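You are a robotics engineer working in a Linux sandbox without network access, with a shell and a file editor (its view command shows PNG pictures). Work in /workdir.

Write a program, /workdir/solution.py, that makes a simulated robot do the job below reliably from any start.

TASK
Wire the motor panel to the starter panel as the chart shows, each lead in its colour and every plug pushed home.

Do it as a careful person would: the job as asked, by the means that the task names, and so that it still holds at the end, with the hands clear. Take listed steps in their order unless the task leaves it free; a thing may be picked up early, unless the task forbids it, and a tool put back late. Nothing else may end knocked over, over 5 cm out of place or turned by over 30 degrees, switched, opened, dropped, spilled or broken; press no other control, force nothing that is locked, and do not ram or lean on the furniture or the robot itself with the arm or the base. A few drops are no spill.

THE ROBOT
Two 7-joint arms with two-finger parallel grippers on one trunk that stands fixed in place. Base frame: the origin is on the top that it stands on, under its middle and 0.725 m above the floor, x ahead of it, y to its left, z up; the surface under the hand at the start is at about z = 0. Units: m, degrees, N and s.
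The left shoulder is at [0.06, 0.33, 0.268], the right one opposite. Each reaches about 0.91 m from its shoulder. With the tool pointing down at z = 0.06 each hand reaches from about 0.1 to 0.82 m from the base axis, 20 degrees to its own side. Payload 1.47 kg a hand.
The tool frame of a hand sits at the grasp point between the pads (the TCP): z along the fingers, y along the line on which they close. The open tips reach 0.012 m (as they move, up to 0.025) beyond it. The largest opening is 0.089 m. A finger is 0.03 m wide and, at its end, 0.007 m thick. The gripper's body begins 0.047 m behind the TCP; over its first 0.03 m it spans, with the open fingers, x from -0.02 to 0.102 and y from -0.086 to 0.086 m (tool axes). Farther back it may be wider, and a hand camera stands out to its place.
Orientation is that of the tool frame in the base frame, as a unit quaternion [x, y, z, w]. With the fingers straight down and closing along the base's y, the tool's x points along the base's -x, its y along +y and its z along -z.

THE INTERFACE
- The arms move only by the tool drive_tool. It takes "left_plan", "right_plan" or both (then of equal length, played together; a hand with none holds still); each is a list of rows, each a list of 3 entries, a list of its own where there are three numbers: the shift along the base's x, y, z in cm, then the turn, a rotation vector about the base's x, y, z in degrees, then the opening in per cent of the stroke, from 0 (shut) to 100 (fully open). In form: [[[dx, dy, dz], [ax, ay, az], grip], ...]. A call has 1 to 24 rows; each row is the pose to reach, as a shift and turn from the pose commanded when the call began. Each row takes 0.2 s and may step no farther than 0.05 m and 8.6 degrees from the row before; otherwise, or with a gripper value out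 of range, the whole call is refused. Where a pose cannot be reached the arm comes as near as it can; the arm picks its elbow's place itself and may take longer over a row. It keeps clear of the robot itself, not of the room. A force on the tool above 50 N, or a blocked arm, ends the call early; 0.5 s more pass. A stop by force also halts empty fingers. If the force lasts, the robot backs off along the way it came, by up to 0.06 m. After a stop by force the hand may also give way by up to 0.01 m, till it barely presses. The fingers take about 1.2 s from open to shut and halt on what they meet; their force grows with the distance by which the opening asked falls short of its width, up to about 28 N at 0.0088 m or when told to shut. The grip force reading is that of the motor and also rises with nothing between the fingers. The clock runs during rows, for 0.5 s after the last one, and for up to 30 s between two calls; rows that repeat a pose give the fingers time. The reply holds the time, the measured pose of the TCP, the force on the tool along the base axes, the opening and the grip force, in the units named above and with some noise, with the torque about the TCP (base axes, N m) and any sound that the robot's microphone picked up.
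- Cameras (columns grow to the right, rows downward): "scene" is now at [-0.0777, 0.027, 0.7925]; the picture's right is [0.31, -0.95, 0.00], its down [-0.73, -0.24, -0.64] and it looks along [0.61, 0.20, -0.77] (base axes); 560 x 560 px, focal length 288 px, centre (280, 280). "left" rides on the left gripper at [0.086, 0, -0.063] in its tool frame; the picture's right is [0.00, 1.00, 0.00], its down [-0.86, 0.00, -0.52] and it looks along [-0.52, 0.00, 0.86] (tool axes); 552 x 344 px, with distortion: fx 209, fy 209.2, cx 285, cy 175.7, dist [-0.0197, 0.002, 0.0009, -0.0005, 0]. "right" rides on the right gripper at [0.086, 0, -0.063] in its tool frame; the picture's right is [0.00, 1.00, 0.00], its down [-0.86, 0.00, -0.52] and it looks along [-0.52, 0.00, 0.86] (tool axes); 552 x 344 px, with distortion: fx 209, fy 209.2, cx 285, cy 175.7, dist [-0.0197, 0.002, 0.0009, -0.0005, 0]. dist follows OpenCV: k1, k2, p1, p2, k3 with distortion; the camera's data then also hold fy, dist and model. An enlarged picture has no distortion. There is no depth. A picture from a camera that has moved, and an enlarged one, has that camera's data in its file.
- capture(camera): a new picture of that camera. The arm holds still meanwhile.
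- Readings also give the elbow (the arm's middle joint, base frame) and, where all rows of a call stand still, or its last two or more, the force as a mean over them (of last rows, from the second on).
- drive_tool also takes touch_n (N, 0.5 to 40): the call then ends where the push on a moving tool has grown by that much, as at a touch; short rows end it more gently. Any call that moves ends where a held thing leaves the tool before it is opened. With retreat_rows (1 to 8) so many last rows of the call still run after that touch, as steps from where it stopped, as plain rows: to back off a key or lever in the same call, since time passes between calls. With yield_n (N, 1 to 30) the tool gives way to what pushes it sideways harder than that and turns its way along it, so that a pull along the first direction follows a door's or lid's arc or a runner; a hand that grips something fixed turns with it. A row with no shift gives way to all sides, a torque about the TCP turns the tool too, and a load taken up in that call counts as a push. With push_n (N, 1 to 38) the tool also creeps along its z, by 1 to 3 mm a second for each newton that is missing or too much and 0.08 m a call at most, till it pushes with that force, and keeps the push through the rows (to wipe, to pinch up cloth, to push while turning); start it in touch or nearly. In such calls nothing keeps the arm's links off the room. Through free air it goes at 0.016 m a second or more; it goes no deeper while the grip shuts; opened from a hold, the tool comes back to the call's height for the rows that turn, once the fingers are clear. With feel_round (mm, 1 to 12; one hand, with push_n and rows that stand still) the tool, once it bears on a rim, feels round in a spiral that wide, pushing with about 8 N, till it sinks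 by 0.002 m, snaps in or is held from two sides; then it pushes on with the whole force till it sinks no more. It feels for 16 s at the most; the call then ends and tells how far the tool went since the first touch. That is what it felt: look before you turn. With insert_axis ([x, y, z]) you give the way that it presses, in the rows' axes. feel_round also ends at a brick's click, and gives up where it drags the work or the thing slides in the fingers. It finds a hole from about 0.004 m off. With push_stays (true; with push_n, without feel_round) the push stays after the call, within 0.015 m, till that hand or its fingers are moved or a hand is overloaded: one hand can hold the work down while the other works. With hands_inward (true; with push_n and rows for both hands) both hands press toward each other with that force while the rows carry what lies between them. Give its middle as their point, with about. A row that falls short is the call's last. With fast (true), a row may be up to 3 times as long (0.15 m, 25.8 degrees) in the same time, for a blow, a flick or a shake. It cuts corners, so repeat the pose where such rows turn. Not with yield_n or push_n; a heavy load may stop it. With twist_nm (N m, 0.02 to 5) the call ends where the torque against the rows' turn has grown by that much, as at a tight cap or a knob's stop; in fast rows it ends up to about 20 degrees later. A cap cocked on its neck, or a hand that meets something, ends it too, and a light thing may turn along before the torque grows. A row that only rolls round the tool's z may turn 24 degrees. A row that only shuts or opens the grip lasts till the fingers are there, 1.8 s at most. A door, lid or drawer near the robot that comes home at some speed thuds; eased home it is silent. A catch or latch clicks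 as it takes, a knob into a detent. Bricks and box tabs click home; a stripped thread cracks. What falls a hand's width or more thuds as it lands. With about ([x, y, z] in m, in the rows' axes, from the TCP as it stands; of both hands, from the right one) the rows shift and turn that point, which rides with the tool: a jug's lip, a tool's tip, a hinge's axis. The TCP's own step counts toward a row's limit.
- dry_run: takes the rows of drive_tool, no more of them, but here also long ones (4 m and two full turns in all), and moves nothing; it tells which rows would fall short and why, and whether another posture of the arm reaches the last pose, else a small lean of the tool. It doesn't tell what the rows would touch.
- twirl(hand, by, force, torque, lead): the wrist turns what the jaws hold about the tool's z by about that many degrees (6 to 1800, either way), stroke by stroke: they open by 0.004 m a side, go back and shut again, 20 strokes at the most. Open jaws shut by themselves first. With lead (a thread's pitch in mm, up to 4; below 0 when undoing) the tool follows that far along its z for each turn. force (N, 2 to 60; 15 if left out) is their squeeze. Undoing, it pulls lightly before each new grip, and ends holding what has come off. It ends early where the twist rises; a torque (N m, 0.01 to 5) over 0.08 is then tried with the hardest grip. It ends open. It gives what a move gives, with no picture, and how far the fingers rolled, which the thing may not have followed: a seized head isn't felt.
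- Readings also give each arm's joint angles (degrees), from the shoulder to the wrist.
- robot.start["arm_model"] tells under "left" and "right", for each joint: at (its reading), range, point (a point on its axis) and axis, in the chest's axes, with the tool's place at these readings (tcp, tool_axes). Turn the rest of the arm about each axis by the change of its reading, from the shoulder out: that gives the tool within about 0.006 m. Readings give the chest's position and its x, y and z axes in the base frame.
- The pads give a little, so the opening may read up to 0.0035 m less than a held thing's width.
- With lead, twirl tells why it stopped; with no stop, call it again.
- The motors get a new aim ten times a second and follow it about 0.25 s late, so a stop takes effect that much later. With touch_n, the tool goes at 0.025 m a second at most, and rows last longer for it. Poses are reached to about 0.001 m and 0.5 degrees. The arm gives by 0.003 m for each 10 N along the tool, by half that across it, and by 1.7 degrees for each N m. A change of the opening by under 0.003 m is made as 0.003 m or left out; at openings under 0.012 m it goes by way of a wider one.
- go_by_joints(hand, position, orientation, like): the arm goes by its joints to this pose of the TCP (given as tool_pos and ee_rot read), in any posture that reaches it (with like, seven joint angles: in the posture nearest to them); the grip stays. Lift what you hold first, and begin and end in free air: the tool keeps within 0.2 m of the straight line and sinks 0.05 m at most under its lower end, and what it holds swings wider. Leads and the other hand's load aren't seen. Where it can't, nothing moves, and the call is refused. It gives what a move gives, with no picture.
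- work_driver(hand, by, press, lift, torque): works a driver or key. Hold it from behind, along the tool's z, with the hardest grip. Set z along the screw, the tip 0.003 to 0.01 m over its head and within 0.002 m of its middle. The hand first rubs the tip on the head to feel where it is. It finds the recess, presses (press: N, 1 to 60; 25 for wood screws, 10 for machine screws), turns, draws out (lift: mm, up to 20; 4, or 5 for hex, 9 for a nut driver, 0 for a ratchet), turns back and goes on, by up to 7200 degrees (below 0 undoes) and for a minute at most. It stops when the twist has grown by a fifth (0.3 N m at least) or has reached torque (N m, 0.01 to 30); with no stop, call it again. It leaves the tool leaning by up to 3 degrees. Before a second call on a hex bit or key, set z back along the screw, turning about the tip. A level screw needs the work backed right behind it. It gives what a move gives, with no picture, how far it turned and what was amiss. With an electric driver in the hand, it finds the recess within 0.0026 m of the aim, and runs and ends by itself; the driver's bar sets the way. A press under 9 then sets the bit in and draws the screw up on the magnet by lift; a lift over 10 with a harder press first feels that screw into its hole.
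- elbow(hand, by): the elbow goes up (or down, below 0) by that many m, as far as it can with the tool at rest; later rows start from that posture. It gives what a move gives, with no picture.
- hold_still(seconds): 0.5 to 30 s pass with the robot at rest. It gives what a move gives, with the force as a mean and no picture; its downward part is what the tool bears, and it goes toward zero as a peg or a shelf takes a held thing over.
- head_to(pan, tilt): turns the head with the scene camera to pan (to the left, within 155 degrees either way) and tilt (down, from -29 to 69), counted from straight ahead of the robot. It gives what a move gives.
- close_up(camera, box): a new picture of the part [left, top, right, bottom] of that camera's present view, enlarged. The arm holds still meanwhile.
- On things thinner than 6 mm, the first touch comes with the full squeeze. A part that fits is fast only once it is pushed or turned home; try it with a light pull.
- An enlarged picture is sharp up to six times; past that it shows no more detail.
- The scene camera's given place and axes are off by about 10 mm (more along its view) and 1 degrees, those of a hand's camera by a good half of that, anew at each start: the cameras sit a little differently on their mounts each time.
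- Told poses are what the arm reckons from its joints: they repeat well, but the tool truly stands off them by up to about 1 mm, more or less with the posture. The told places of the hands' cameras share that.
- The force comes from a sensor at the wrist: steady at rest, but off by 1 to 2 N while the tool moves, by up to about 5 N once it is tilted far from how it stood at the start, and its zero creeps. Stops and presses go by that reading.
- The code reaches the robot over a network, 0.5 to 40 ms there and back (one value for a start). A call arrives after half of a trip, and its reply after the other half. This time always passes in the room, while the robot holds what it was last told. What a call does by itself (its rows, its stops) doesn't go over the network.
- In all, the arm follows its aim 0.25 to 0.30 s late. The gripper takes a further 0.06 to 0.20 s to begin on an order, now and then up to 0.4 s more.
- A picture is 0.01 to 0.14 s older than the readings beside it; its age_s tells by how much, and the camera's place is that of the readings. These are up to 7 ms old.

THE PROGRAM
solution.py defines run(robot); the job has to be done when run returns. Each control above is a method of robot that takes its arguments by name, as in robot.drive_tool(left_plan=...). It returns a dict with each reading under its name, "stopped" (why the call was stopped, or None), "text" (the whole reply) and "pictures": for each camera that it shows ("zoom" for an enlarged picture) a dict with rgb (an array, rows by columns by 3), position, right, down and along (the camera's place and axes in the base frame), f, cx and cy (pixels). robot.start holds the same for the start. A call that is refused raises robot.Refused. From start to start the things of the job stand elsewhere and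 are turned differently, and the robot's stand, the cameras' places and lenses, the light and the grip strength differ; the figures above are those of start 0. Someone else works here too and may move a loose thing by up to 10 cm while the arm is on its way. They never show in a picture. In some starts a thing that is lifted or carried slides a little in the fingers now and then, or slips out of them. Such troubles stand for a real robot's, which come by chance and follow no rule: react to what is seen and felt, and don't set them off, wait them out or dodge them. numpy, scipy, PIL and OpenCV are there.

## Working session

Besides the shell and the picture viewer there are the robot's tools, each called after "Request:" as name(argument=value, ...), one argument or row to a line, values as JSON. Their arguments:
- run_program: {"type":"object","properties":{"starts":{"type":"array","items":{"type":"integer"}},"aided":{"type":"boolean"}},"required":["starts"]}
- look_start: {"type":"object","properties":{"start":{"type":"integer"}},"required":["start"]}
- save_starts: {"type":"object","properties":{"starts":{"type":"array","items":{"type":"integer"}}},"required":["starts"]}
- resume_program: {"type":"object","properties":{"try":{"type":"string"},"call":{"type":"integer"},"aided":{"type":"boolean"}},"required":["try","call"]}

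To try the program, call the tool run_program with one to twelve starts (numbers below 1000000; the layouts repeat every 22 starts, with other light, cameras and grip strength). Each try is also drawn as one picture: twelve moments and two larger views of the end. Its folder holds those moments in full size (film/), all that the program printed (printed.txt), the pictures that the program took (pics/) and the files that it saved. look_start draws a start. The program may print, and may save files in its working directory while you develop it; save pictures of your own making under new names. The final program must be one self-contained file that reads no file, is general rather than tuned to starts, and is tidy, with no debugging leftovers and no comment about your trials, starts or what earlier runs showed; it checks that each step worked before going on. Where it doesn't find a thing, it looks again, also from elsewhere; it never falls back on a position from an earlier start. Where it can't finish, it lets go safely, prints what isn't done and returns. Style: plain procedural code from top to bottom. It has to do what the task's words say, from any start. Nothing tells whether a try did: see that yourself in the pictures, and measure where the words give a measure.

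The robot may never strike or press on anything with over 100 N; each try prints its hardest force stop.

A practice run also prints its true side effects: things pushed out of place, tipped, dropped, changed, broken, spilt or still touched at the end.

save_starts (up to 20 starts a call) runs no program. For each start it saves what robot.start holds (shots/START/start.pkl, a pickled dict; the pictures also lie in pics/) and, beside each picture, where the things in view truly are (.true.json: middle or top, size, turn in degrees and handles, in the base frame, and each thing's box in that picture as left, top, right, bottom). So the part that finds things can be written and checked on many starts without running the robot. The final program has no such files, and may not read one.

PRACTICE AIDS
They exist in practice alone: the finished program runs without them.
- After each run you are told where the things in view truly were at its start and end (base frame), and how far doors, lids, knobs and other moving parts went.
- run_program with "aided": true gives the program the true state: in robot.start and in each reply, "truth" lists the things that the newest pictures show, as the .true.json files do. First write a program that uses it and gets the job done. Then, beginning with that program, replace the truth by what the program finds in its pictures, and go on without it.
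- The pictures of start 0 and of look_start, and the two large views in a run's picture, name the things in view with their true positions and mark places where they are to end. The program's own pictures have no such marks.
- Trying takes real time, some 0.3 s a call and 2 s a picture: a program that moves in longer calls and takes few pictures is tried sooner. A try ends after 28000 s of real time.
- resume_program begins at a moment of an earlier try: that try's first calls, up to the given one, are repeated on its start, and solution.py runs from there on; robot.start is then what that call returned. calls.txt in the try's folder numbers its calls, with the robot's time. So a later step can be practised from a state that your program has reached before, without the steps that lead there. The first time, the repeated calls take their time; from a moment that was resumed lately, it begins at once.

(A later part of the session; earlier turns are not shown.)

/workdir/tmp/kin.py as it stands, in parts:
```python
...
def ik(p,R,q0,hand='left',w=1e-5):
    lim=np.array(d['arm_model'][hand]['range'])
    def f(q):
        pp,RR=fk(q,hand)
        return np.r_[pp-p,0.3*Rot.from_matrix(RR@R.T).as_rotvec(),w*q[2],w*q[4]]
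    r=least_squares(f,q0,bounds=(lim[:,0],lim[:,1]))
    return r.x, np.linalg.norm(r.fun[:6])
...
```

Request:
run_program(
  starts=[0],
)

```text
start 0: the program ran to its end; ended at 15 s after 19 calls; force stops 0; side effects: sd brown b is still touched; picture: runs/005_start0/film.png
truly, at the start (base frame, m): brown test lead middle [0.486, 0.273, 0.003]; brown plug middle [0.526, 0.157, 0.006], turned -175.0 degrees; brown plug middle [0.47, 0.151, 0.006], turned -175.0 degrees; black test lead middle [0.838, 0.237, 0.003]; black plug middle [0.857, 0.116, 0.006], turned -180.0 degrees; black plug middle [0.801, 0.119, 0.006], turned 173.0 degrees; grey test lead middle [0.359, 0.376, 0.001]; grey plug middle [0.385, 0.256, 0.006], turned 179.0 degrees; grey plug middle [0.329, 0.257, 0.006], turned 179.0 degrees; red test lead middle [0.743, 0.262, 0.003]; red plug middle [0.728, 0.14, 0.006], turned 161.0 degrees; red plug middle [0.676, 0.16, 0.006], turned 158.0 degrees; yellow test lead middle [0.211, 0.291, 0.003]; yellow plug middle [0.247, 0.173, 0.006], turned -176.0 degrees; yellow plug middle [0.191, 0.169, 0.006], turned -176.0 degrees; blue test lead middle [0.571, 0.306, 0.003]
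truly, at the end (base frame, m): brown test lead middle [0.49, 0.267, 0.012]; brown plug middle [0.526, 0.157, 0.006], turned -175.0 degrees; brown plug middle [0.48, 0.142, 0.039], turned -180.0 degrees; black test lead middle [0.838, 0.237, 0.003]; black plug middle [0.857, 0.116, 0.006], turned -180.0 degrees; black plug middle [0.801, 0.119, 0.006], turned 173.0 degrees; grey test lead middle [0.359, 0.376, 0.001]; grey plug middle [0.385, 0.256, 0.006], turned 179.0 degrees; grey plug middle [0.329, 0.257, 0.006], turned 179.0 degrees; red test lead middle [0.743, 0.262, 0.003]; red plug middle [0.728, 0.14, 0.006], turned 161.0 degrees; red plug middle [0.676, 0.16, 0.006], turned 158.0 degrees; yellow test lead middle [0.211, 0.291, 0.003]; yellow plug middle [0.247, 0.173, 0.006], turned -176.0 degrees; yellow plug middle [0.191, 0.169, 0.006], turned -176.0 degrees; blue test lead middle [0.571, 0.306, 0.003]
0.1425]), 'right': array([9.961e-01, 8.820e-02, 4.000e-04]), 'down': array([ 0.0752, -0.8521,  0.5179]), 'along': array([ 0.0461, -0.5159, -0.8554]), 'f': 602.5, 'cx': 275.7, 'cy': 175.5, 'age_s': 0.027, 'rgb': (347, 552, 3)}
clock: 11.1 | tool_pos: [0.469, 0.1593, 0.0349] | ee_rot: [0.676, 0.737, -0.002, 0.001] | contact_force: [-0.2, -0.3, 0.0] | torque: [0.04, -0.02, 0.0] | gripper_width: 0.0316 | gripper_force: 0.0 | joint angles: [22.3, 15.0, 0.3, 134.5, 0.3, 30.5, 117.3] | elbow: [0.1769, 0.282, 0.538] | left joints allow a turn about the tool's z of: [330.0, -100.0]
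clock: 12.4 | tool_pos: [0.4696, 0.1599, 0.0257] | ee_rot: [0.676, 0.737, -0.001, 0.001] | contact_force: [-0.2, -0.2, 1.3] | torque: [0.02, 0.0, 0.0] | gripper_width: 0.0316 | gripper_force: 0.1 | joint angles: [22.3, 16.5, 0.1, 134.5, 0.3, 29.0, 117.2] | elbow: [0.1829, 0.279, 0.5341] | left joints allow a turn about the tool's z of: [330.0, -100.0] | stopped in row 1 (left hand): the force on the tool changed by as much as was asked; the commanded pose now lies on the row's line, as far along as the tool got
clock: 13.1 | tool_pos: [0.4694, 0.16, 0.0277] | ee_rot: [0.676, 0.737, -0.001, 0.001] | contact_force: [0.1, -0.2, 0.2] | torque: [0.03, 0.02, 0.0] | gripper_width: 0.0316 | gripper_force: 0.1 | joint angles: [22.3, 16.1, 0.2, 134.6, 0.4, 29.3, 117.1] | elbow: [0.182, 0.2802, 0.5349] | left joints allow a turn about the tool's z of: [330.0, -100.0]
clock: 14.7 | tool_pos: [0.4693, 0.16, 0.0276] | ee_rot: [0.676, 0.737, -0.002, 0.001] | contact_force: [0.1, 0.0, 0.1] | mean force: [-0.02, -0.06, 0.13] | torque: [0.01, 0.02, 0.0] | gripper_width: 0.0123 | gripper_force: 27.8 | joint angles: [22.3, 16.1, 0.2, 134.6, 0.4, 29.3, 117.1] | elbow: [0.182, 0.2802, 0.5349] | left joints allow a turn about the tool's z of: [330.0, -100.0]
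clock: 15.4 | tool_pos: [0.4802, 0.1504, 0.0603] | ee_rot: [0.706, 0.708, 0.002, 0.001] | contact_force: [-0.2, 0.1, 0.2] | torque: [-0.01, -0.03, 0.0] | gripper_width: 0.0123 | gripper_force: 27.9 | joint angles: [22.5, 13.3, 0.7, 131.2, -0.5, 35.3, 113.7] | elbow: [0.169, 0.2839, 0.5411] | left joints allow a turn about the tool's z of: [330.0, -70.0]
2.87 times; it has an f, cx and cy of its own {'position': array([0.4795, 0.2364, 0.1232]), 'right': array([1.    , 0.0024, 0.0032]), 'down': array([ 4.000e-04, -8.571e-01,  5.152e-01]), 'along': array([ 0.004 , -0.5152, -0.8571]), 'f': 599.4, 'cx': 275.7, 'cy': -26.8, 'age_s': 0.043, 'rgb': (347, 552, 3)}
```

```bash
cd /workdir; d=$(ls -d runs/* | tail -1); echo $d; ls $d/pics; cat $d/printed.txt
```

```text
runs/005_start0
000_left.json
000_left.png
000_right.json
000_right.png
000_scene.json
000_scene.png
004_left.json
004_left.png
005_zoom.json
005_zoom.png
006_zoom.json
006_zoom.png
008_left.json
008_left.png
010_left.json
010_left.png
011_zoom.json
011_zoom.png
013_left.json
013_left.png
018_left.json
018_left.png
020_left.json
020_left.png
021_zoom.json
021_zoom.png
clock: 1.8 | tool_pos: [0.4801, -0.1402, 0.4793] | ee_rot: [0.0, 1.0, 0.001, 0.0] | contact_force: [-0.2, -1.1, -0.3] | torque: [0.16, -0.03, 0.0] | gripper_width: 0.0888 | gripper_force: 0.0 | joint angles: [29.6, 5.1, -5.9, 68.6, 0.7, 106.3, -156.1] | elbow: [0.1301, -0.2961, 0.555] | right joints allow a turn about the tool's z of: [330.0, -20.0]
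clock: 7.6 | tool_pos: [0.5204, 0.2402, 0.2399] | ee_rot: [0.708, 0.707, 0.001, -0.001] | contact_force: [0.1, 0.0, 0.1] | torque: [0.0, 0.02, 0.0] | gripper_width: 0.0888 | gripper_force: 0.0 | joint angles: [11.9, -0.5, -0.8, 115.5, -0.3, 65.0, 101.1] | elbow: [0.1091, 0.3198, 0.561]
1.34 times; it has an f, cx and cy of its own {'position': array([0.5201, 0.3258, 0.3029]), 'right': array([ 1.0e+00, -2.6e-03, -2.0e-04]), 'down': array([-0.0021, -0.8586,  0.5126]), 'along': array([-0.0015, -0.5126, -0.8586]), 'f': 279.2, 'cx': 395.8, 'cy': 244.8, 'age_s': 0.022, 'rgb': (347, 552, 3)}
1.34 times; it has an f, cx and cy of its own {'position': array([0.5201, 0.3258, 0.3029]), 'right': array([ 1.0e+00, -2.6e-03, -2.0e-04]), 'down': array([-0.0021, -0.8586,  0.5126]), 'along': array([-0.0015, -0.5126, -0.8586]), 'f': 279.1, 'cx': 156.2, 'cy': 244.7, 'age_s': 0.032, 'rgb': (347, 552, 3)}
clock: 8.9 | tool_pos: [0.5196, 0.2002, 0.12] | ee_rot: [0.696, 0.697, -0.122, 0.122] | contact_force: [0.1, -0.4, 0.1] | torque: [0.07, 0.02, -0.01] | gripper_width: 0.0888 | gripper_force: 0.1 | joint angles: [9.2, 8.7, -0.3, 127.3, 28.7, 44.6, 78.2] | elbow: [0.1549, 0.3151, 0.55] | left joints allow a turn about the tool's z of: [260.0, -100.0]
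clock: 10.1 | tool_pos: [0.4712, 0.1599, 0.08] | ee_rot: [0.675, 0.738, -0.001, 0.0] | contact_force: [-0.1, 0.1, 0.0] | torque: [-0.02, -0.01, 0.0] | gripper_width: 0.0316 | gripper_force: 0.1 | joint angles: [22.2, 8.9, 0.2, 133.2, 0.1, 37.8, 117.4] | elbow: [0.1502, 0.2932, 0.549] | left joints allow a turn about the tool's z of: [300.0, -60.0]
2.88 times; it has an f, cx and cy of its own {'position': array([0.4635, 0.2455, 0.1425]), 'right': array([9.961e-01, 8.820e-02, 4.000e-04]), 'down': array([ 0.0752, -0.8521,  0.5179]), 'along': array([ 0.0461, -0.5159, -0.8554]), 'f': 602.5, 'cx': 275.7, 'cy': 175.5, 'age_s': 0.027, 'rgb': (347, 552, 3)}
clock: 11.1 | tool_pos: [0.469, 0.1593, 0.0349] | ee_rot: [0.676, 0.737, -0.002, 0.001] | contact_force: [-0.2, -0.3, 0.0] | torque: [0.04, -0.02, 0.0] | gripper_width: 0.0316 | gripper_force: 0.0 | joint angles: [22.3, 15.0, 0.3, 134.5, 0.3, 30.5, 117.3] | elbow: [0.1769, 0.282, 0.538] | left joints allow a turn about the tool's z of: [330.0, -100.0]
clock: 12.4 | tool_pos: [0.4696, 0.1599, 0.0257] | ee_rot: [0.676, 0.737, -0.001, 0.001] | contact_force: [-0.2, -0.2, 1.3] | torque: [0.02, 0.0, 0.0] | gripper_width: 0.0316 | gripper_force: 0.1 | joint angles: [22.3, 16.5, 0.1, 134.5, 0.3, 29.0, 117.2] | elbow: [0.1829, 0.279, 0.5341] | left joints allow a turn about the tool's z of: [330.0, -100.0] | stopped in row 1 (left hand): the force on the tool changed by as much as was asked; the commanded pose now lies on the row's line, as far along as the tool got
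clock: 13.1 | tool_pos: [0.4694, 0.16, 0.0277] | ee_rot: [0.676, 0.737, -0.001, 0.001] | contact_force: [0.1, -0.2, 0.2] | torque: [0.03, 0.02, 0.0] | gripper_width: 0.0316 | gripper_force: 0.1 | joint angles: [22.3, 16.1, 0.2, 134.6, 0.4, 29.3, 117.1] | elbow: [0.182, 0.2802, 0.5349] | left joints allow a turn about the tool's z of: [330.0, -100.0]
clock: 14.7 | tool_pos: [0.4693, 0.16, 0.0276] | ee_rot: [0.676, 0.737, -0.002, 0.001] | contact_force: [0.1, 0.0, 0.1] | mean force: [-0.02, -0.06, 0.13] | torque: [0.01, 0.02, 0.0] | gripper_width: 0.0123 | gripper_force: 27.8 | joint angles: [22.3, 16.1, 0.2, 134.6, 0.4, 29.3, 117.1] | elbow: [0.182, 0.2802, 0.5349] | left joints allow a turn about the tool's z of: [330.0, -100.0]
clock: 15.4 | tool_pos: [0.4802, 0.1504, 0.0603] | ee_rot: [0.706, 0.708, 0.002, 0.001] | contact_force: [-0.2, 0.1, 0.2] | torque: [-0.01, -0.03, 0.0] | gripper_width: 0.0123 | gripper_force: 27.9 | joint angles: [22.5, 13.3, 0.7, 131.2, -0.5, 35.3, 113.7] | elbow: [0.169, 0.2839, 0.5411] | left joints allow a turn about the tool's z of: [330.0, -70.0]
2.87 times; it has an f, cx and cy of its own {'position': array([0.4795, 0.2364, 0.1232]), 'right': array([1.    , 0.0024, 0.0032]), 'down': array([ 4.000e-04, -8.571e-01,  5.152e-01]), 'along': array([ 0.004 , -0.5152, -0.8571]), 'f': 599.4, 'cx': 275.7, 'cy': -26.8, 'age_s': 0.043, 'rgb': (347, 552, 3)}
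```

```bash
cd /workdir; cat > tmp/v.py <<'E'
import sys, glob, cv2, numpy as np, os
# usage: v.py run cols scale n1 n2 ...
run=glob.glob(f'/workdir/runs/{sys.argv[1]}*')[0]; cols=int(sys.argv[2]); sc=float(sys.argv[3])
fs=[]
for n in sys.argv[4:]:
    if '-' in n:
        a,b=map(int,n.split('-')); fs+=[f for f in sorted(glob.glob(run+'/pics/*.png'),key=lambda f:int(os.path.basename(f).split('_')[0])) if a<=int(os.path.basename(f).split('_')[0])<=b]
    else: fs+=sorted(glob.glob(run+'/pics/%03d_*.png'%int(n)))
ims=[]
for f in fs:
    im=cv2.imread(f); c=np.zeros((348,552,3),np.uint8)
    if im.shape[0]>348: im=cv2.resize(im,(348,348),interpolation=cv2.INTER_AREA)
    c[:im.shape[0],:im.shape[1]]=im
    c=cv2.resize(c,None,fx=sc,fy=sc,interpolation=cv2.INTER_CUBIC if sc>1 else cv2.INTER_AREA)
    cv2.putText(c,os.path.basename(f)[:-4],(3,14),0,0.5,(255,0,255),1); ims.append(c)
while len(ims)%cols: ims.append(ims[0]*0)
cv2.imwrite('/workdir/tmp/a.png',np.vstack([np.hstack(ims[i:i+cols]) for i in range(0,len(ims),cols)]))
E
python3 tmp/v.py 005 3 1.15 4-21
```

```text
(no output)
```

View /workdir/tmp/a.png

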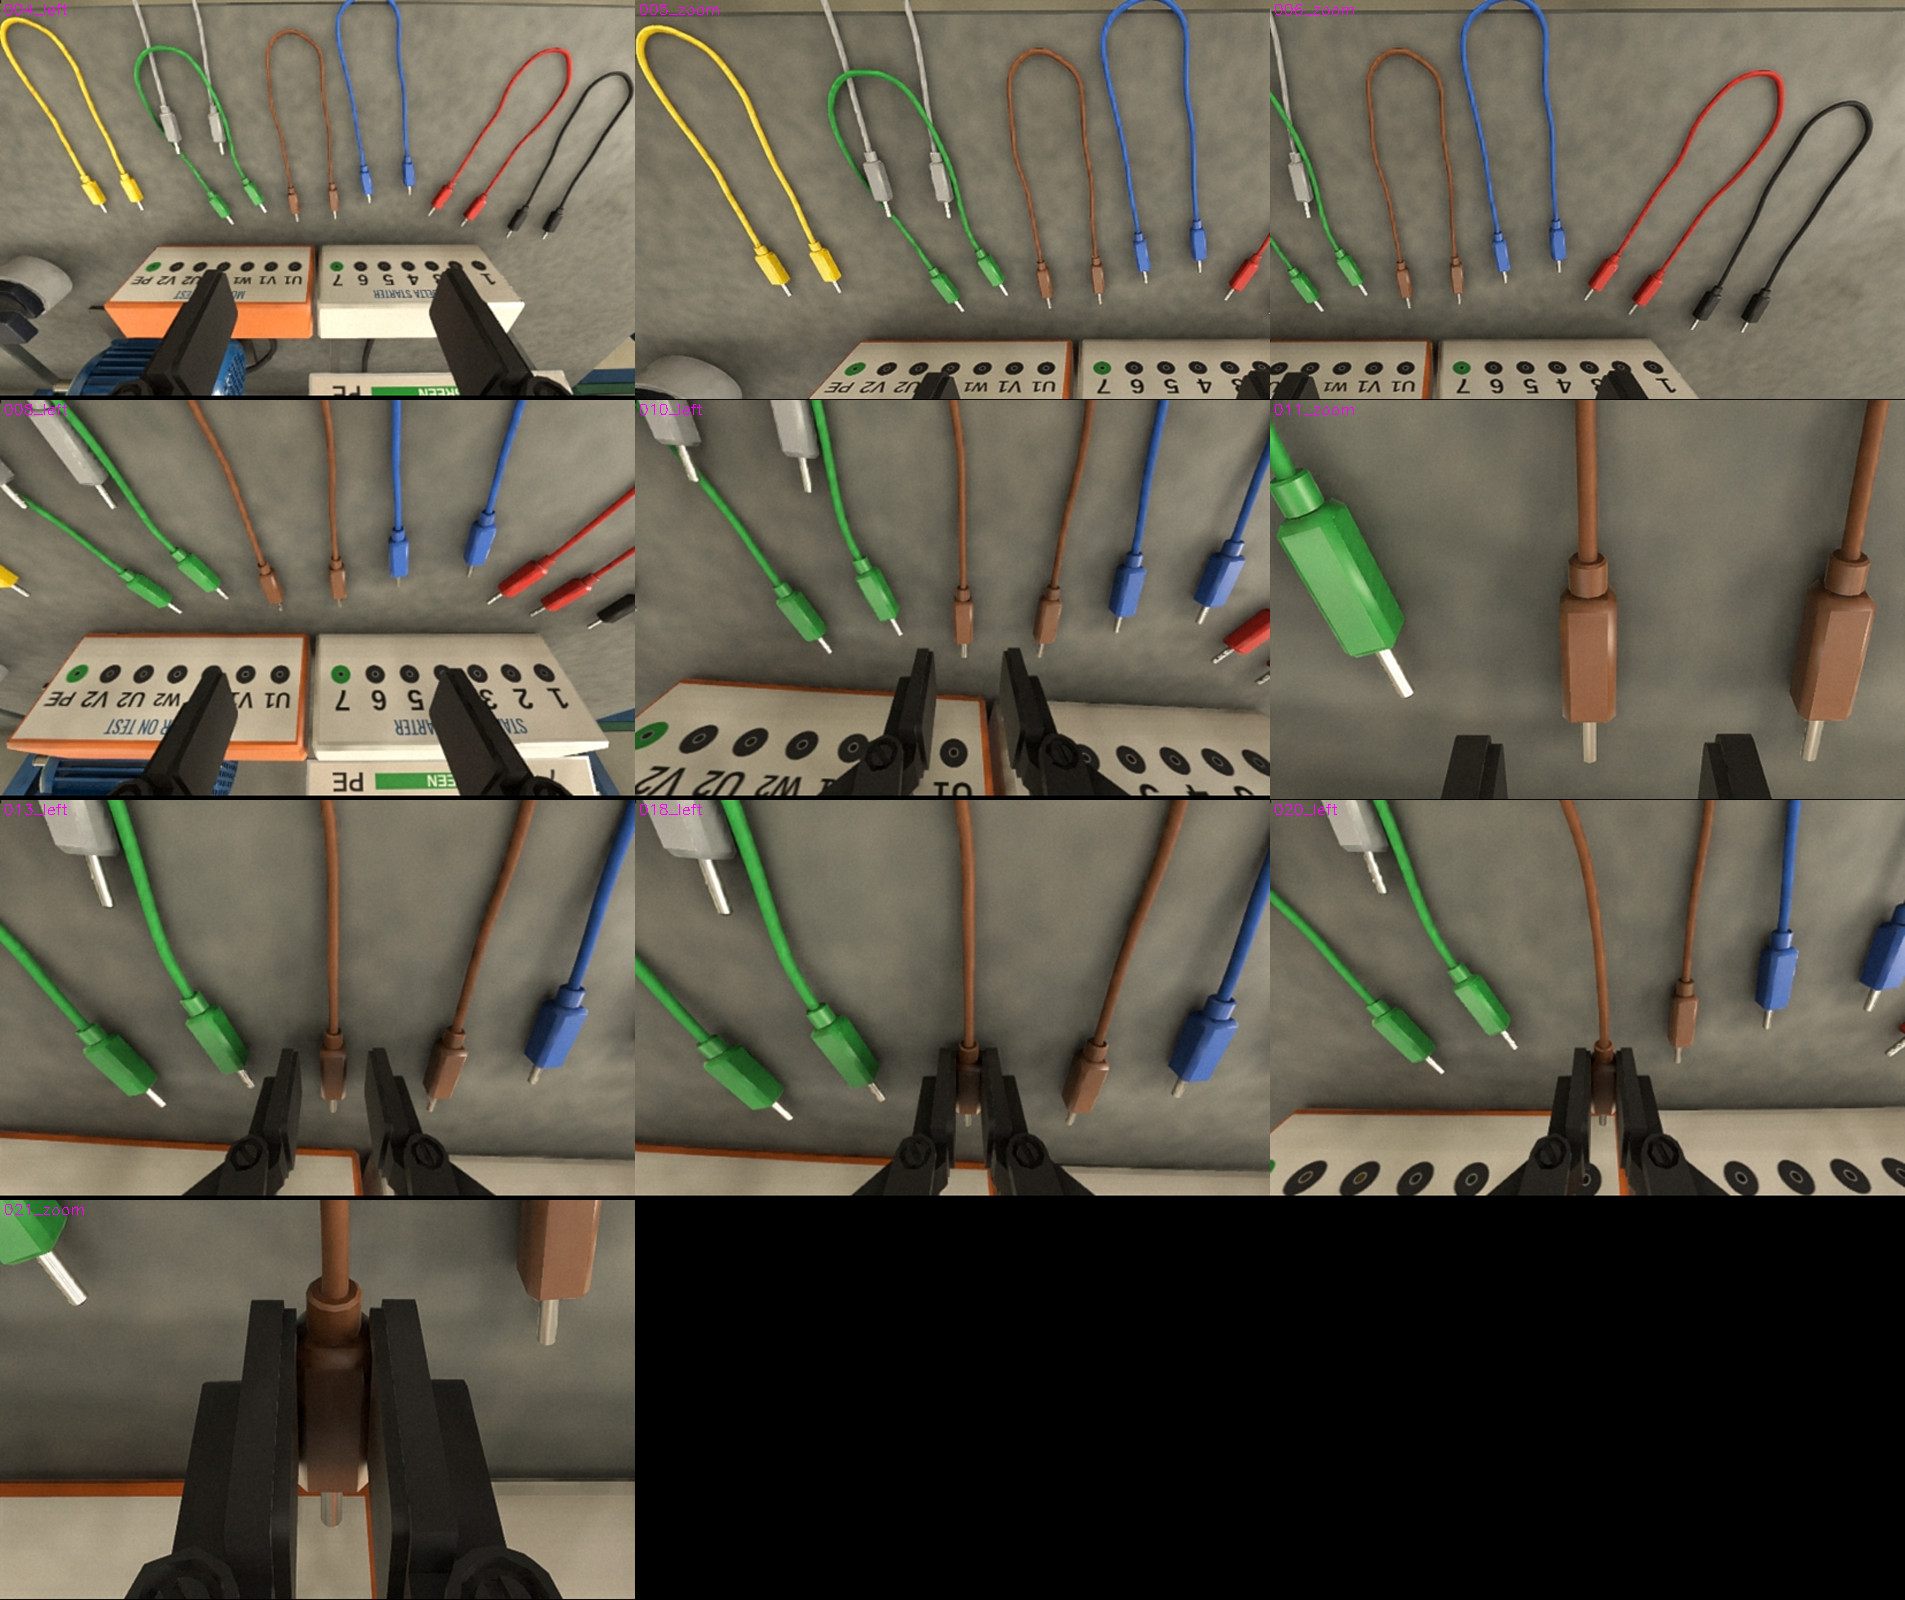

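```bash
cd /workdir; cat > tmp/cam.py <<'E'
import json, glob, cv2, numpy as np
np.set_printoptions(precision=4,suppress=True,linewidth=150)
def load(run,n):
    f=glob.glob(f'/workdir/runs/{run}*/pics/%03d_*.png'%n)[0]
    c=json.load(open(f[:-4]+'.json')); c['rgb']=cv2.imread(f)[:,:,::-1].copy(); return c
def KD(c): return np.array([[c['f'],0,c['cx']],[0,c.get('fy',c['f']),c['cy']],[0,0,1.]]),np.array(c.get('dist',[0]*5),float)
def Rm(c): return np.array([c['right'],c['down'],c['along']])
def proj(c,P):
    K,D=KD(c); Q=(np.reshape(P,(-1,3))-c['position'])@Rm(c).T
    return cv2.projectPoints(Q,np.zeros(3),np.zeros(3),K,D)[0].reshape(np.shape(P)[:-1]+(2,))
def rays(c,uv):
    K,D=KD(c); n=cv2.undistortPoints(np.reshape(uv,(-1,1,2)).astype(float),K,D).reshape(-1,2)
    return np.c_[n,np.ones(len(n))]@Rm(c)
def rect(c,o,u,v,W,H,res):
    i,j=np.meshgrid(np.arange(W),np.arange(H))
    P=np.array(o)+i[...,None]*res*np.array(u)+j[...,None]*res*np.array(v)
    m=proj(c,P).astype(np.float32)
    return cv2.remap(c['rgb'],m[...,0],m[...,1],cv2.INTER_CUBIC)
E
cat > tmp/t1.py <<'E'
from cam import *
cs=[load('004',8),load('005',4),load('005',8)]
g=[]
for c in cs:
    hsv=cv2.cvtColor(c['rgb'],cv2.COLOR_RGB2HSV)
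    m=((hsv[...,0]>45)&(hsv[...,0]<80)&(hsv[...,1]>100)).astype(np.uint8)
    n,l,st,ce=cv2.connectedComponentsWithStats(m)
    print([(ce[i].round(1),st[i,2:]) for i in range(1,n) if 20<st[i,4]<250 and st[i,2]<20 and st[i,3]<20])
    g.append(sorted([ce[i] for i in range(1,n) if 20<st[i,4]<250 and st[i,2]<20 and st[i,3]<20 and st[i,4]>.55*st[i,2]*st[i,3]],key=lambda p:p[0]))
print(g)
for k in range(2):
    A=0;b=0
    for c,gg in zip(cs,g):
        d=rays(c,gg[k])[0]; d/=np.linalg.norm(d); M=np.eye(3)-np.outer(d,d); A=A+M; b=b+M@c['position']
    print(np.linalg.solve(A,b))
E
cd tmp; python3 t1.py
```

```text
[(array([347.5, 116. ]), array([ 14,  11, 128], dtype=int32)), (array([144.3, 117.3]), array([ 14,  12, 130], dtype=int32))]
[(array([133. , 231.5]), array([13,  8, 66], dtype=int32)), (array([292.4, 231.4]), array([11,  8, 68], dtype=int32))]
[(array([ 66.7, 237.7]), array([ 18,  16, 178], dtype=int32)), (array([295.8, 238.1]), array([ 17,  15, 186], dtype=int32))]
[[array([144.3308, 117.3308]), array([347.5, 116. ])], [array([133. , 231.5]), array([292.3529, 231.3529])], [array([ 66.6573, 237.6573]), array([295.8065, 238.129 ])]]
[0.2652 0.0714 0.0543]
[0.5317 0.0714 0.0534]
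```

```bash
cd /workdir/tmp; cat > t2.py <<'E'
from cam import *
c=load('004',8); c2=load('005',8); c3=load('005',11)
a=rect(c,[0.78,0.0714,0.14],[-1,0,0],[0,0,-1],1120,300,0.0005)
b=rect(c2,[0.78,0.0714,0.14],[-1,0,0],[0,0,-1],1120,300,0.0005)
d=rect(c3,[0.42,0.20,0.009],[1,0,0],[0,-1,0],1120,800,0.000125)
for im,st in((a,20),(b,20),(d,80)):
    for x in range(0,1120,st): im[:8,x]=255,0,255
    for y in range(0,im.shape[0],st): im[y,:8]=255,0,255
cv2.imwrite('a.png',np.vstack([a,b,d[:700]])[:,:,::-1])
E
python3 t2.py
```

```text
(no output)
```

View /workdir/tmp/a.png

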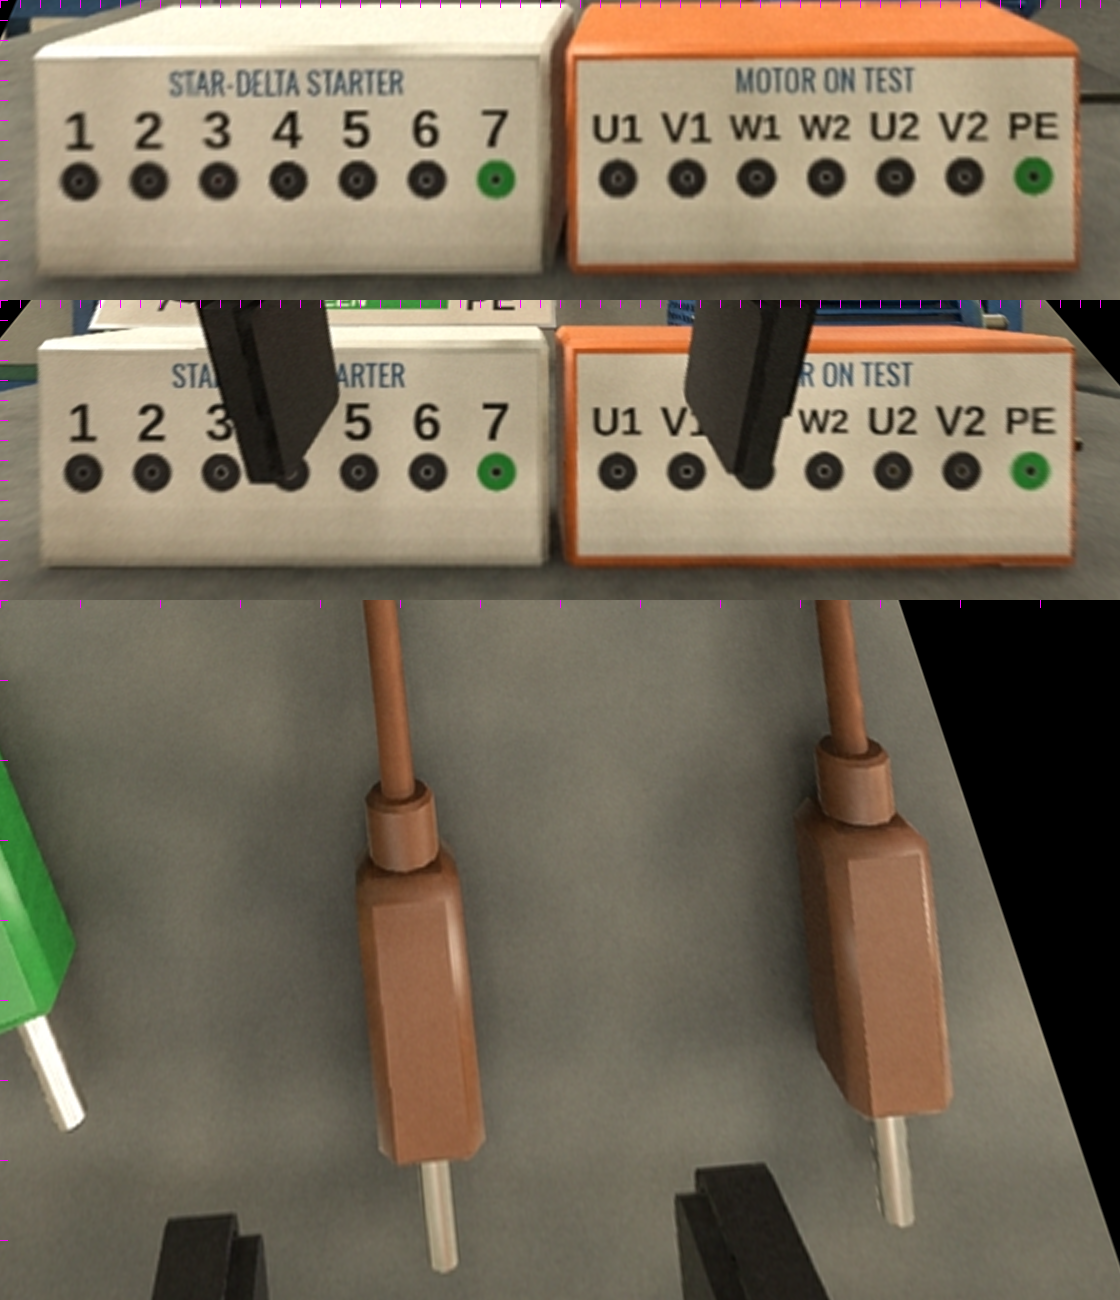

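```bash
cd /workdir; cat > solution.py <<'E'
import numpy as np, time, pickle
from scipy.spatial.transform import Rotation as Rot
S = {}
def pose(hand):
    r = S['r']
    return np.array(r[hand+'_tool_pos']), Rot.from_quat(r[hand+'_ee_rot'])
SKIP = ('chest', 'head pan', 'hardest', 'stops so')
LOG = []
def show(r, hand='left'):
    S['r'] = r
    other = 'right' if hand == 'left' else 'left'
    LOG.append(' | '.join(l.replace(hand+'_', '') for l in r['text'].split('\n') if not l.startswith(SKIP+(other,))))
    if r['stopped']: print(LOG[-1])
def move(robot, hand, p, R, grip=100, **kw):
    p0, R0 = pose(hand)
    d = np.array(p)-p0; a = (R*R0.inv()).as_rotvec(degrees=True)
    n = int(max(np.ceil(np.linalg.norm(d)/0.04), np.ceil(np.linalg.norm(a)/7.5), 1))
    rows = [[list(d*100*k/n), list(a*k/n), grip] for k in range(1, n+1)]
    show(robot.drive_tool(**{hand+'_plan': rows+rows[-1:]*2}, **kw), hand)
DOWN = Rot.from_quat([0,1,0,0])
def ori(yaw=0, pitch=0, roll=0):
    return Rot.from_euler('z', yaw, degrees=True)*Rot.from_euler('y', -roll, degrees=True)*Rot.from_euler('x', -pitch, degrees=True)*Rot.from_euler('z', -90, degrees=True)*DOWN
def aim(target, R, d, down):
    a = np.radians(31+down)
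    return np.array(target)-R.apply(np.array([0.086, 0, -0.063])+d*np.array([-np.sin(a), 0, np.cos(a)]))
M, C, T = [0.37, 0.07, 0.05], [0.5, 0.07, 0.05], [0.63, 0.07, 0.05]
VIEWS = [(C, 0, 35, .32, -15), (M, 28, 30, .22, -10), (M, -28, 30, .22, -10), (M, 0, 5, .21, 8), (T, 0, 5, .21, 8), (T, 28, 30, .22, -10), (T, -28, 30, .22, -10), (T, 0, 50, .22, -20),(M, 0, 50, .22, -20)]
def run(robot):
    S['r'] = robot.start
    p, R = pose('right')
    move(robot, 'right', [0.48, -0.14, 0.48], R)
    R = ori(0, 35)
    show(robot.go_by_joints(hand='left', position=list(aim(C, R, .32, -15)), orientation=list(R.as_quat()), like=[5, 0, 0, 110, 35, 70, 80]))
    for t, yaw, pitch, d, down in VIEWS:
        R = ori(yaw, pitch)
        move(robot, 'left', aim(t, R, d, down), R)
        robot.capture(camera='left')
    move(robot, 'left', [0.62, 0.15, 0.32], ori(0, 59))
    robot.capture(camera='left')
    robot.close_up(camera='left', box=[145, 60, 425, 236])
    for x in (0.7, 0.5, 0.3):
        R = ori(0, -10, 15*(x > 0.6))
        move(robot, 'left', np.array([x, 0.25, 0.27])-R.apply([0.086, 0, -0.063]), R)
        robot.close_up(camera='left', box=[85, 0, 485, 250])
    open('log.txt', 'w').write('\n'.join(LOG))
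E
cat > tmp/t3.py <<'E'
import sys; sys.path.insert(0,'/workdir')
from kin import *
import solution as s
np.set_printoptions(precision=3,suppress=True)
for t,yaw,pitch,dd,down in s.VIEWS:
    R=s.ori(yaw,pitch); p=s.aim(t,R,dd,down); q,e=ik(p,R.as_matrix(),[5,0,0,110,35,70,80]); print(p,p+R.apply([0.086,0,-0.063]),q.round(),round(e,4))
for x in (0.7, 0.5, 0.3):
    R = s.ori(0, -10, 15*(x > 0.6)); p=np.array([x, 0.25, 0.27])-R.apply([0.086, 0, -0.063]);q,e=ik(p,R.as_matrix(),[5,0,0,110,35,70,80]); print(p,q.round(),round(e,4))
E
cd tmp; python3 t3.py
```

```text
[0.5   0.212 0.249] [0.5   0.319 0.251] [  2.  -4.  -3. 123.  38.  67.  72.] 0.0
[0.339 0.127 0.177] [0.29  0.221 0.188] [ 45. -39. -17. 169.  12.  24. 137.] 0.0
[0.401 0.127 0.177] [0.45  0.221 0.188] [ 19.  -6.  -3. 135.  33.  62.  59.] 0.0
[0.37  0.125 0.146] [0.37  0.216 0.201] [ 33. -14.  -2. 147.   5.  45. 118.] 0.0
[0.63  0.125 0.146] [0.63  0.216 0.201] [ 16.  29.   2.  91.   4.  58. 106.] 0.0
[0.599 0.127 0.177] [0.55  0.221 0.188] [  5.  12.  12. 118.  36.  33. 106.] 0.0
[0.661 0.127 0.177] [0.71  0.221 0.188] [ 1. 45. 13. 65. 20. 81. 68.] 0.0
[0.63  0.159 0.182] [0.63  0.262 0.157] [-17.  28.  22. 100.  47.  61.  66.] 0.0
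[0.37  0.159 0.182] [0.37  0.262 0.157] [ 20. -21. -16. 155.  57.  57.  57.] 0.0
[0.72  0.176 0.196] [ 23.  35.  -8.  79. -11.  56. 114.] 0.0
[0.5   0.176 0.193] [ 24.   4.  -1. 117. -10.  63. 118.] 0.0
[0.3   0.176 0.193] [ 35. -30.   3. 150.  -7.  66. 131.] 0.0
```

Request:
run_program(
  starts=[0,1,3,9,12,19],
)

```text
start 0: the program ran to its end; ended at 36 s after 29 calls; force stops 0; side effects: none; picture: runs/006_start0/film.png
truly, at the start (base frame, m): brown test lead middle [0.486, 0.273, 0.003]; brown plug middle [0.526, 0.157, 0.006], turned -175.0 degrees; brown plug middle [0.47, 0.151, 0.006], turned -175.0 degrees; black test lead middle [0.838, 0.237, 0.003]; black plug middle [0.857, 0.116, 0.006], turned -180.0 degrees; black plug middle [0.801, 0.119, 0.006], turned 173.0 degrees; grey test lead middle [0.359, 0.376, 0.001]; grey plug middle [0.385, 0.256, 0.006], turned 179.0 degrees; grey plug middle [0.329, 0.257, 0.006], turned 179.0 degrees; red test lead middle [0.743, 0.262, 0.003]; red plug middle [0.728, 0.14, 0.006], turned 161.0 degrees; red plug middle [0.676, 0.16, 0.006], turned 158.0 degrees; yellow test lead middle [0.211, 0.291, 0.003]; yellow plug middle [0.247, 0.173, 0.006], turned -176.0 degrees; yellow plug middle [0.191, 0.169, 0.006], turned -176.0 degrees; blue test lead middle [0.571, 0.306, 0.003]
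truly, at the end (base frame, m): brown test lead middle [0.486, 0.273, 0.003]; brown plug middle [0.526, 0.157, 0.006], turned -175.0 degrees; brown plug middle [0.47, 0.151, 0.006], turned -175.0 degrees; black test lead middle [0.838, 0.237, 0.003]; black plug middle [0.857, 0.116, 0.006], turned -180.0 degrees; black plug middle [0.801, 0.119, 0.006], turned 173.0 degrees; grey test lead middle [0.359, 0.376, 0.001]; grey plug middle [0.385, 0.256, 0.006], turned 179.0 degrees; grey plug middle [0.329, 0.257, 0.006], turned 179.0 degrees; red test lead middle [0.743, 0.262, 0.003]; red plug middle [0.728, 0.14, 0.006], turned 161.0 degrees; red plug middle [0.676, 0.16, 0.006], turned 158.0 degrees; yellow test lead middle [0.211, 0.291, 0.003]; yellow plug middle [0.247, 0.173, 0.006], turned -176.0 degrees; yellow plug middle [0.191, 0.169, 0.006], turned -176.0 degrees; blue test lead middle [0.571, 0.306, 0.003]

start 1: the program ran to its end; ended at 33 s after 29 calls; force stops 0; side effects: none; picture: runs/006_start1/film.png
truly, at the start (base frame, m): brown test lead middle [0.55, 0.332, 0.003]; brown plug middle [0.593, 0.217, 0.006], turned -173.0 degrees; brown plug middle [0.537, 0.21, 0.006], turned -173.0 degrees; black test lead middle [0.835, 0.263, 0.003]; black plug middle [0.854, 0.142, 0.006], turned 176.0 degrees; black plug middle [0.798, 0.146, 0.006], turned 176.0 degrees; grey test lead middle [0.296, 0.318, 0.004]; grey plug middle [0.327, 0.198, 0.006], turned -177.0 degrees; grey plug middle [0.275, 0.197, 0.006], turned 179.0 degrees; red test lead middle [0.716, 0.284, 0.003]; red plug middle [0.728, 0.162, 0.006], turned 172.0 degrees; red plug middle [0.672, 0.17, 0.006], turned 172.0 degrees; yellow test lead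 middle [0.231, 0.37, 0.001]; yellow plug middle [0.226, 0.252, 0.006], turned 162.0 degrees; yellow plug middle [0.173, 0.258, 0.006], turned 165.0 degrees; blue test lead middle [0.565, 0.238, 0.004]
truly, at the end (base frame, m): brown test lead middle [0.55, 0.332, 0.003]; brown plug middle [0.593, 0.217, 0.006], turned -173.0 degrees; brown plug middle [0.537, 0.21, 0.006], turned -173.0 degrees; black test lead middle [0.835, 0.263, 0.003]; black plug middle [0.854, 0.142, 0.006], turned 176.0 degrees; black plug middle [0.798, 0.146, 0.006], turned 176.0 degrees; grey test lead middle [0.296, 0.318, 0.004]; grey plug middle [0.327, 0.198, 0.006], turned -177.0 degrees; grey plug middle [0.275, 0.197, 0.006], turned 179.0 degrees; red test lead middle [0.716, 0.284, 0.003]; red plug middle [0.728, 0.162, 0.006], turned 172.0 degrees; red plug middle [0.672, 0.17, 0.006], turned 172.0 degrees; yellow test lead middle [0.231, 0.37, 0.001]; yellow plug middle [0.226, 0.252, 0.006], turned 162.0 degrees; yellow plug middle [0.173, 0.258, 0.006], turned 165.0 degrees; blue test lead middle [0.565, 0.238, 0.004]

start 3: the program ran to its end; ended at 36 s after 29 calls; force stops 0; side effects: none; picture: runs/006_start3/film.png
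truly, at the start (base frame, m): brown test lead middle [0.56, 0.245, 0.003]; brown plug middle [0.529, 0.126, 0.006], turned 152.0 degrees; brown plug middle [0.479, 0.151, 0.006], turned 153.0 degrees; black test lead middle [0.754, 0.193, 0.003]; black plug middle [0.84, 0.105, 0.006], turned -148.0 degrees; black plug middle [0.793, 0.075, 0.006], turned -148.0 degrees; grey test lead middle [0.277, 0.272, 0.003]; grey plug middle [0.337, 0.164, 0.006], turned -161.0 degrees; grey plug middle [0.283, 0.149, 0.006], turned -170.0 degrees; red test lead middle [0.648, 0.259, 0.005]; red plug middle [0.724, 0.16, 0.006], turned -156.0 degrees; red plug middle [0.673, 0.14, 0.006], turned -154.0 degrees; yellow test lead middle [0.2, 0.199, 0.003]; yellow plug middle [0.182, 0.076, 0.006], turned 159.0 degrees; yellow plug middle [0.131, 0.099, 0.006], turned 158.0 degrees; blue test lead middle [0.604, 0.281, 0.005]
truly, at the end (base frame, m): brown test lead middle [0.56, 0.245, 0.003]; brown plug middle [0.529, 0.126, 0.006], turned 152.0 degrees; brown plug middle [0.479, 0.151, 0.006], turned 153.0 degrees; black test lead middle [0.754, 0.193, 0.003]; grey test lead middle [0.277, 0.272, 0.003]; grey plug middle [0.337, 0.164, 0.006], turned -161.0 degrees; grey plug middle [0.283, 0.149, 0.006], turned -170.0 degrees; red test lead middle [0.648, 0.259, 0.005]; red plug middle [0.724, 0.16, 0.006], turned -156.0 degrees; red plug middle [0.673, 0.14, 0.006], turned -154.0 degrees; yellow test lead middle [0.2, 0.199, 0.003]; yellow plug middle [0.182, 0.076, 0.006], turned 159.0 degrees; yellow plug middle [0.131, 0.099, 0.006], turned 158.0 degrees; blue test lead middle [0.604, 0.281, 0.005]; blue plug middle [0.63, 0.161, 0.007], turned 179.0 degrees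; blue plug middle [0.575, 0.161, 0.006], turned 179.0 degrees

start 9: the program ran to its end; ended at 36 s after 29 calls; force stops 0; side effects: none; picture: runs/006_start9/film.png
truly, at the start (base frame, m): brown test lead middle [0.481, 0.322, 0.003]; brown plug middle [0.52, 0.201, 0.006], turned -167.0 degrees; brown plug middle [0.473, 0.206, 0.006], turned -171.0 degrees; black test lead middle [0.822, 0.324, 0.003]; black plug middle [0.804, 0.202, 0.006], turned 159.0 degrees; black plug middle [0.752, 0.222, 0.006], turned 159.0 degrees; grey test lead middle [0.297, 0.326, 0.003]; grey plug middle [0.342, 0.211, 0.006], turned -172.0 degrees; grey plug middle [0.286, 0.203, 0.006], turned -172.0 degrees; red test lead middle [0.681, 0.259, 0.003]; red plug middle [0.726, 0.144, 0.006], turned -172.0 degrees; red plug middle [0.67, 0.137, 0.006], turned -172.0 degrees; yellow test lead middle [0.093, 0.116, 0.003]; yellow plug middle [0.176, 0.026, 0.006], turned -151.0 degrees; yellow plug middle [0.127, -0.002, 0.006], turned -151.0 degrees; blue test lead middle [0.589, 0.293, 0.003]
truly, at the end (base frame, m): brown test lead middle [0.481, 0.322, 0.003]; brown plug middle [0.52, 0.201, 0.006], turned -167.0 degrees; brown plug middle [0.473, 0.206, 0.006], turned -171.0 degrees; black test lead middle [0.822, 0.324, 0.003]; black plug middle [0.804, 0.202, 0.006], turned 159.0 degrees; black plug middle [0.752, 0.222, 0.006], turned 159.0 degrees; grey test lead middle [0.297, 0.326, 0.003]; grey plug middle [0.342, 0.211, 0.006], turned -172.0 degrees; grey plug middle [0.286, 0.203, 0.006], turned -172.0 degrees; red test lead middle [0.681, 0.259, 0.003]; red plug middle [0.726, 0.144, 0.006], turned -172.0 degrees; red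 plug middle [0.67, 0.137, 0.006], turned -172.0 degrees; yellow test lead middle [0.093, 0.116, 0.003]; yellow plug middle [0.176, 0.026, 0.006], turned -151.0 degrees; yellow plug middle [0.127, -0.002, 0.006], turned -151.0 degrees; blue test lead middle [0.589, 0.293, 0.003]

start 12: the program ran to its end; ended at 33 s after 29 calls; force stops 0; side effects: none; picture: runs/006_start12/film.png
truly, at the start (base frame, m): brown test lead middle [0.533, 0.325, 0.003]; brown plug middle [0.531, 0.202, 0.006], turned 166.0 degrees; brown plug middle [0.476, 0.216, 0.006], turned 166.0 degrees; black test lead middle [0.863, 0.21, 0.003]; black plug middle [0.878, 0.088, 0.006], turned 174.0 degrees; black plug middle [0.823, 0.094, 0.006], turned 174.0 degrees; grey test lead middle [0.274, 0.258, 0.003]; grey plug middle [0.33, 0.148, 0.006], turned -166.0 degrees; grey plug middle [0.275, 0.135, 0.006], turned -166.0 degrees; red test lead middle [0.696, 0.299, 0.003]; red plug middle [0.737, 0.183, 0.006], turned -174.0 degrees; red plug middle [0.681, 0.177, 0.006], turned -174.0 degrees; yellow test lead middle [0.247, 0.357, 0.003]; yellow plug middle [0.23, 0.237, 0.007], turned 157.0 degrees; yellow plug middle [0.175, 0.255, 0.006], turned 159.0 degrees; blue test lead middle [0.567, 0.248, 0.003]
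truly, at the end (base frame, m): brown test lead middle [0.533, 0.325, 0.003]; brown plug middle [0.531, 0.202, 0.006], turned 166.0 degrees; brown plug middle [0.476, 0.216, 0.006], turned 166.0 degrees; black test lead middle [0.863, 0.21, 0.003]; black plug middle [0.878, 0.088, 0.006], turned 174.0 degrees; grey test lead middle [0.274, 0.258, 0.003]; grey plug middle [0.33, 0.148, 0.006], turned -166.0 degrees; grey plug middle [0.275, 0.135, 0.006], turned -166.0 degrees; red test lead middle [0.696, 0.299, 0.003]; red plug middle [0.737, 0.183, 0.006], turned -174.0 degrees; red plug middle [0.681, 0.177, 0.006], turned -174.0 degrees; yellow test lead middle [0.247, 0.357, 0.003]; yellow plug middle [0.23, 0.237, 0.007], turned 157.0 degrees; yellow plug middle [0.175, 0.255, 0.006], turned 159.0 degrees; blue test lead middle [0.567, 0.248, 0.003]; blue plug middle [0.582, 0.16, 0.006], turned -146.0 degrees

start 19: the program ran to its end; ended at 33 s after 29 calls; force stops 0; side effects: none; picture: runs/006_start19/film.png
truly, at the start (base frame, m): brown test lead middle [0.5, 0.259, 0.003]; brown plug middle [0.537, 0.14, 0.006], turned -174.0 degrees; brown plug middle [0.481, 0.138, 0.006], turned -180.0 degrees; black test lead middle [0.741, 0.18, 0.003]; black plug middle [0.787, 0.066, 0.006], turned -145.0 degrees; grey test lead middle [0.325, 0.293, 0.003]; grey plug middle [0.326, 0.169, 0.006], turned 167.0 degrees; grey plug middle [0.271, 0.182, 0.006], turned 167.0 degrees; red test lead middle [0.694, 0.291, 0.005]; red plug middle [0.747, 0.177, 0.007], turned -168.0 degrees; red plug middle [0.695, 0.173, 0.008], turned -162.0 degrees; yellow test lead middle [0.223, 0.385, 0.0]; yellow plug middle [0.233, 0.263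, 0.006], turned 172.0 degrees; yellow plug middle [0.178, 0.271, 0.006], turned 172.0 degrees; blue test lead middle [0.637, 0.279, 0.004]; blue plug middle [0.643, 0.155, 0.006], turned 173.0 degrees
truly, at the end (base frame, m): brown test lead middle [0.5, 0.259, 0.003]; brown plug middle [0.537, 0.14, 0.006], turned -174.0 degrees; brown plug middle [0.481, 0.138, 0.006], turned -180.0 degrees; black test lead middle [0.741, 0.18, 0.003]; grey test lead middle [0.325, 0.293, 0.003]; grey plug middle [0.326, 0.169, 0.006], turned 167.0 degrees; grey plug middle [0.271, 0.182, 0.006], turned 167.0 degrees; red test lead middle [0.694, 0.291, 0.005]; red plug middle [0.747, 0.177, 0.007], turned -168.0 degrees; red plug middle [0.695, 0.173, 0.008], turned -162.0 degrees; yellow test lead middle [0.223, 0.385, 0.0]; yellow plug middle [0.233, 0.263, 0.006], turned 172.0 degrees; yellow plug middle [0.178, 0.271, 0.006], turned 172.0 degrees; blue test lead middle [0.637, 0.279, 0.004]; blue plug middle [0.643, 0.155, 0.006], turned 173.0 degrees; blue plug middle [0.59, 0.165, 0.006], turned 169.0 degrees
```

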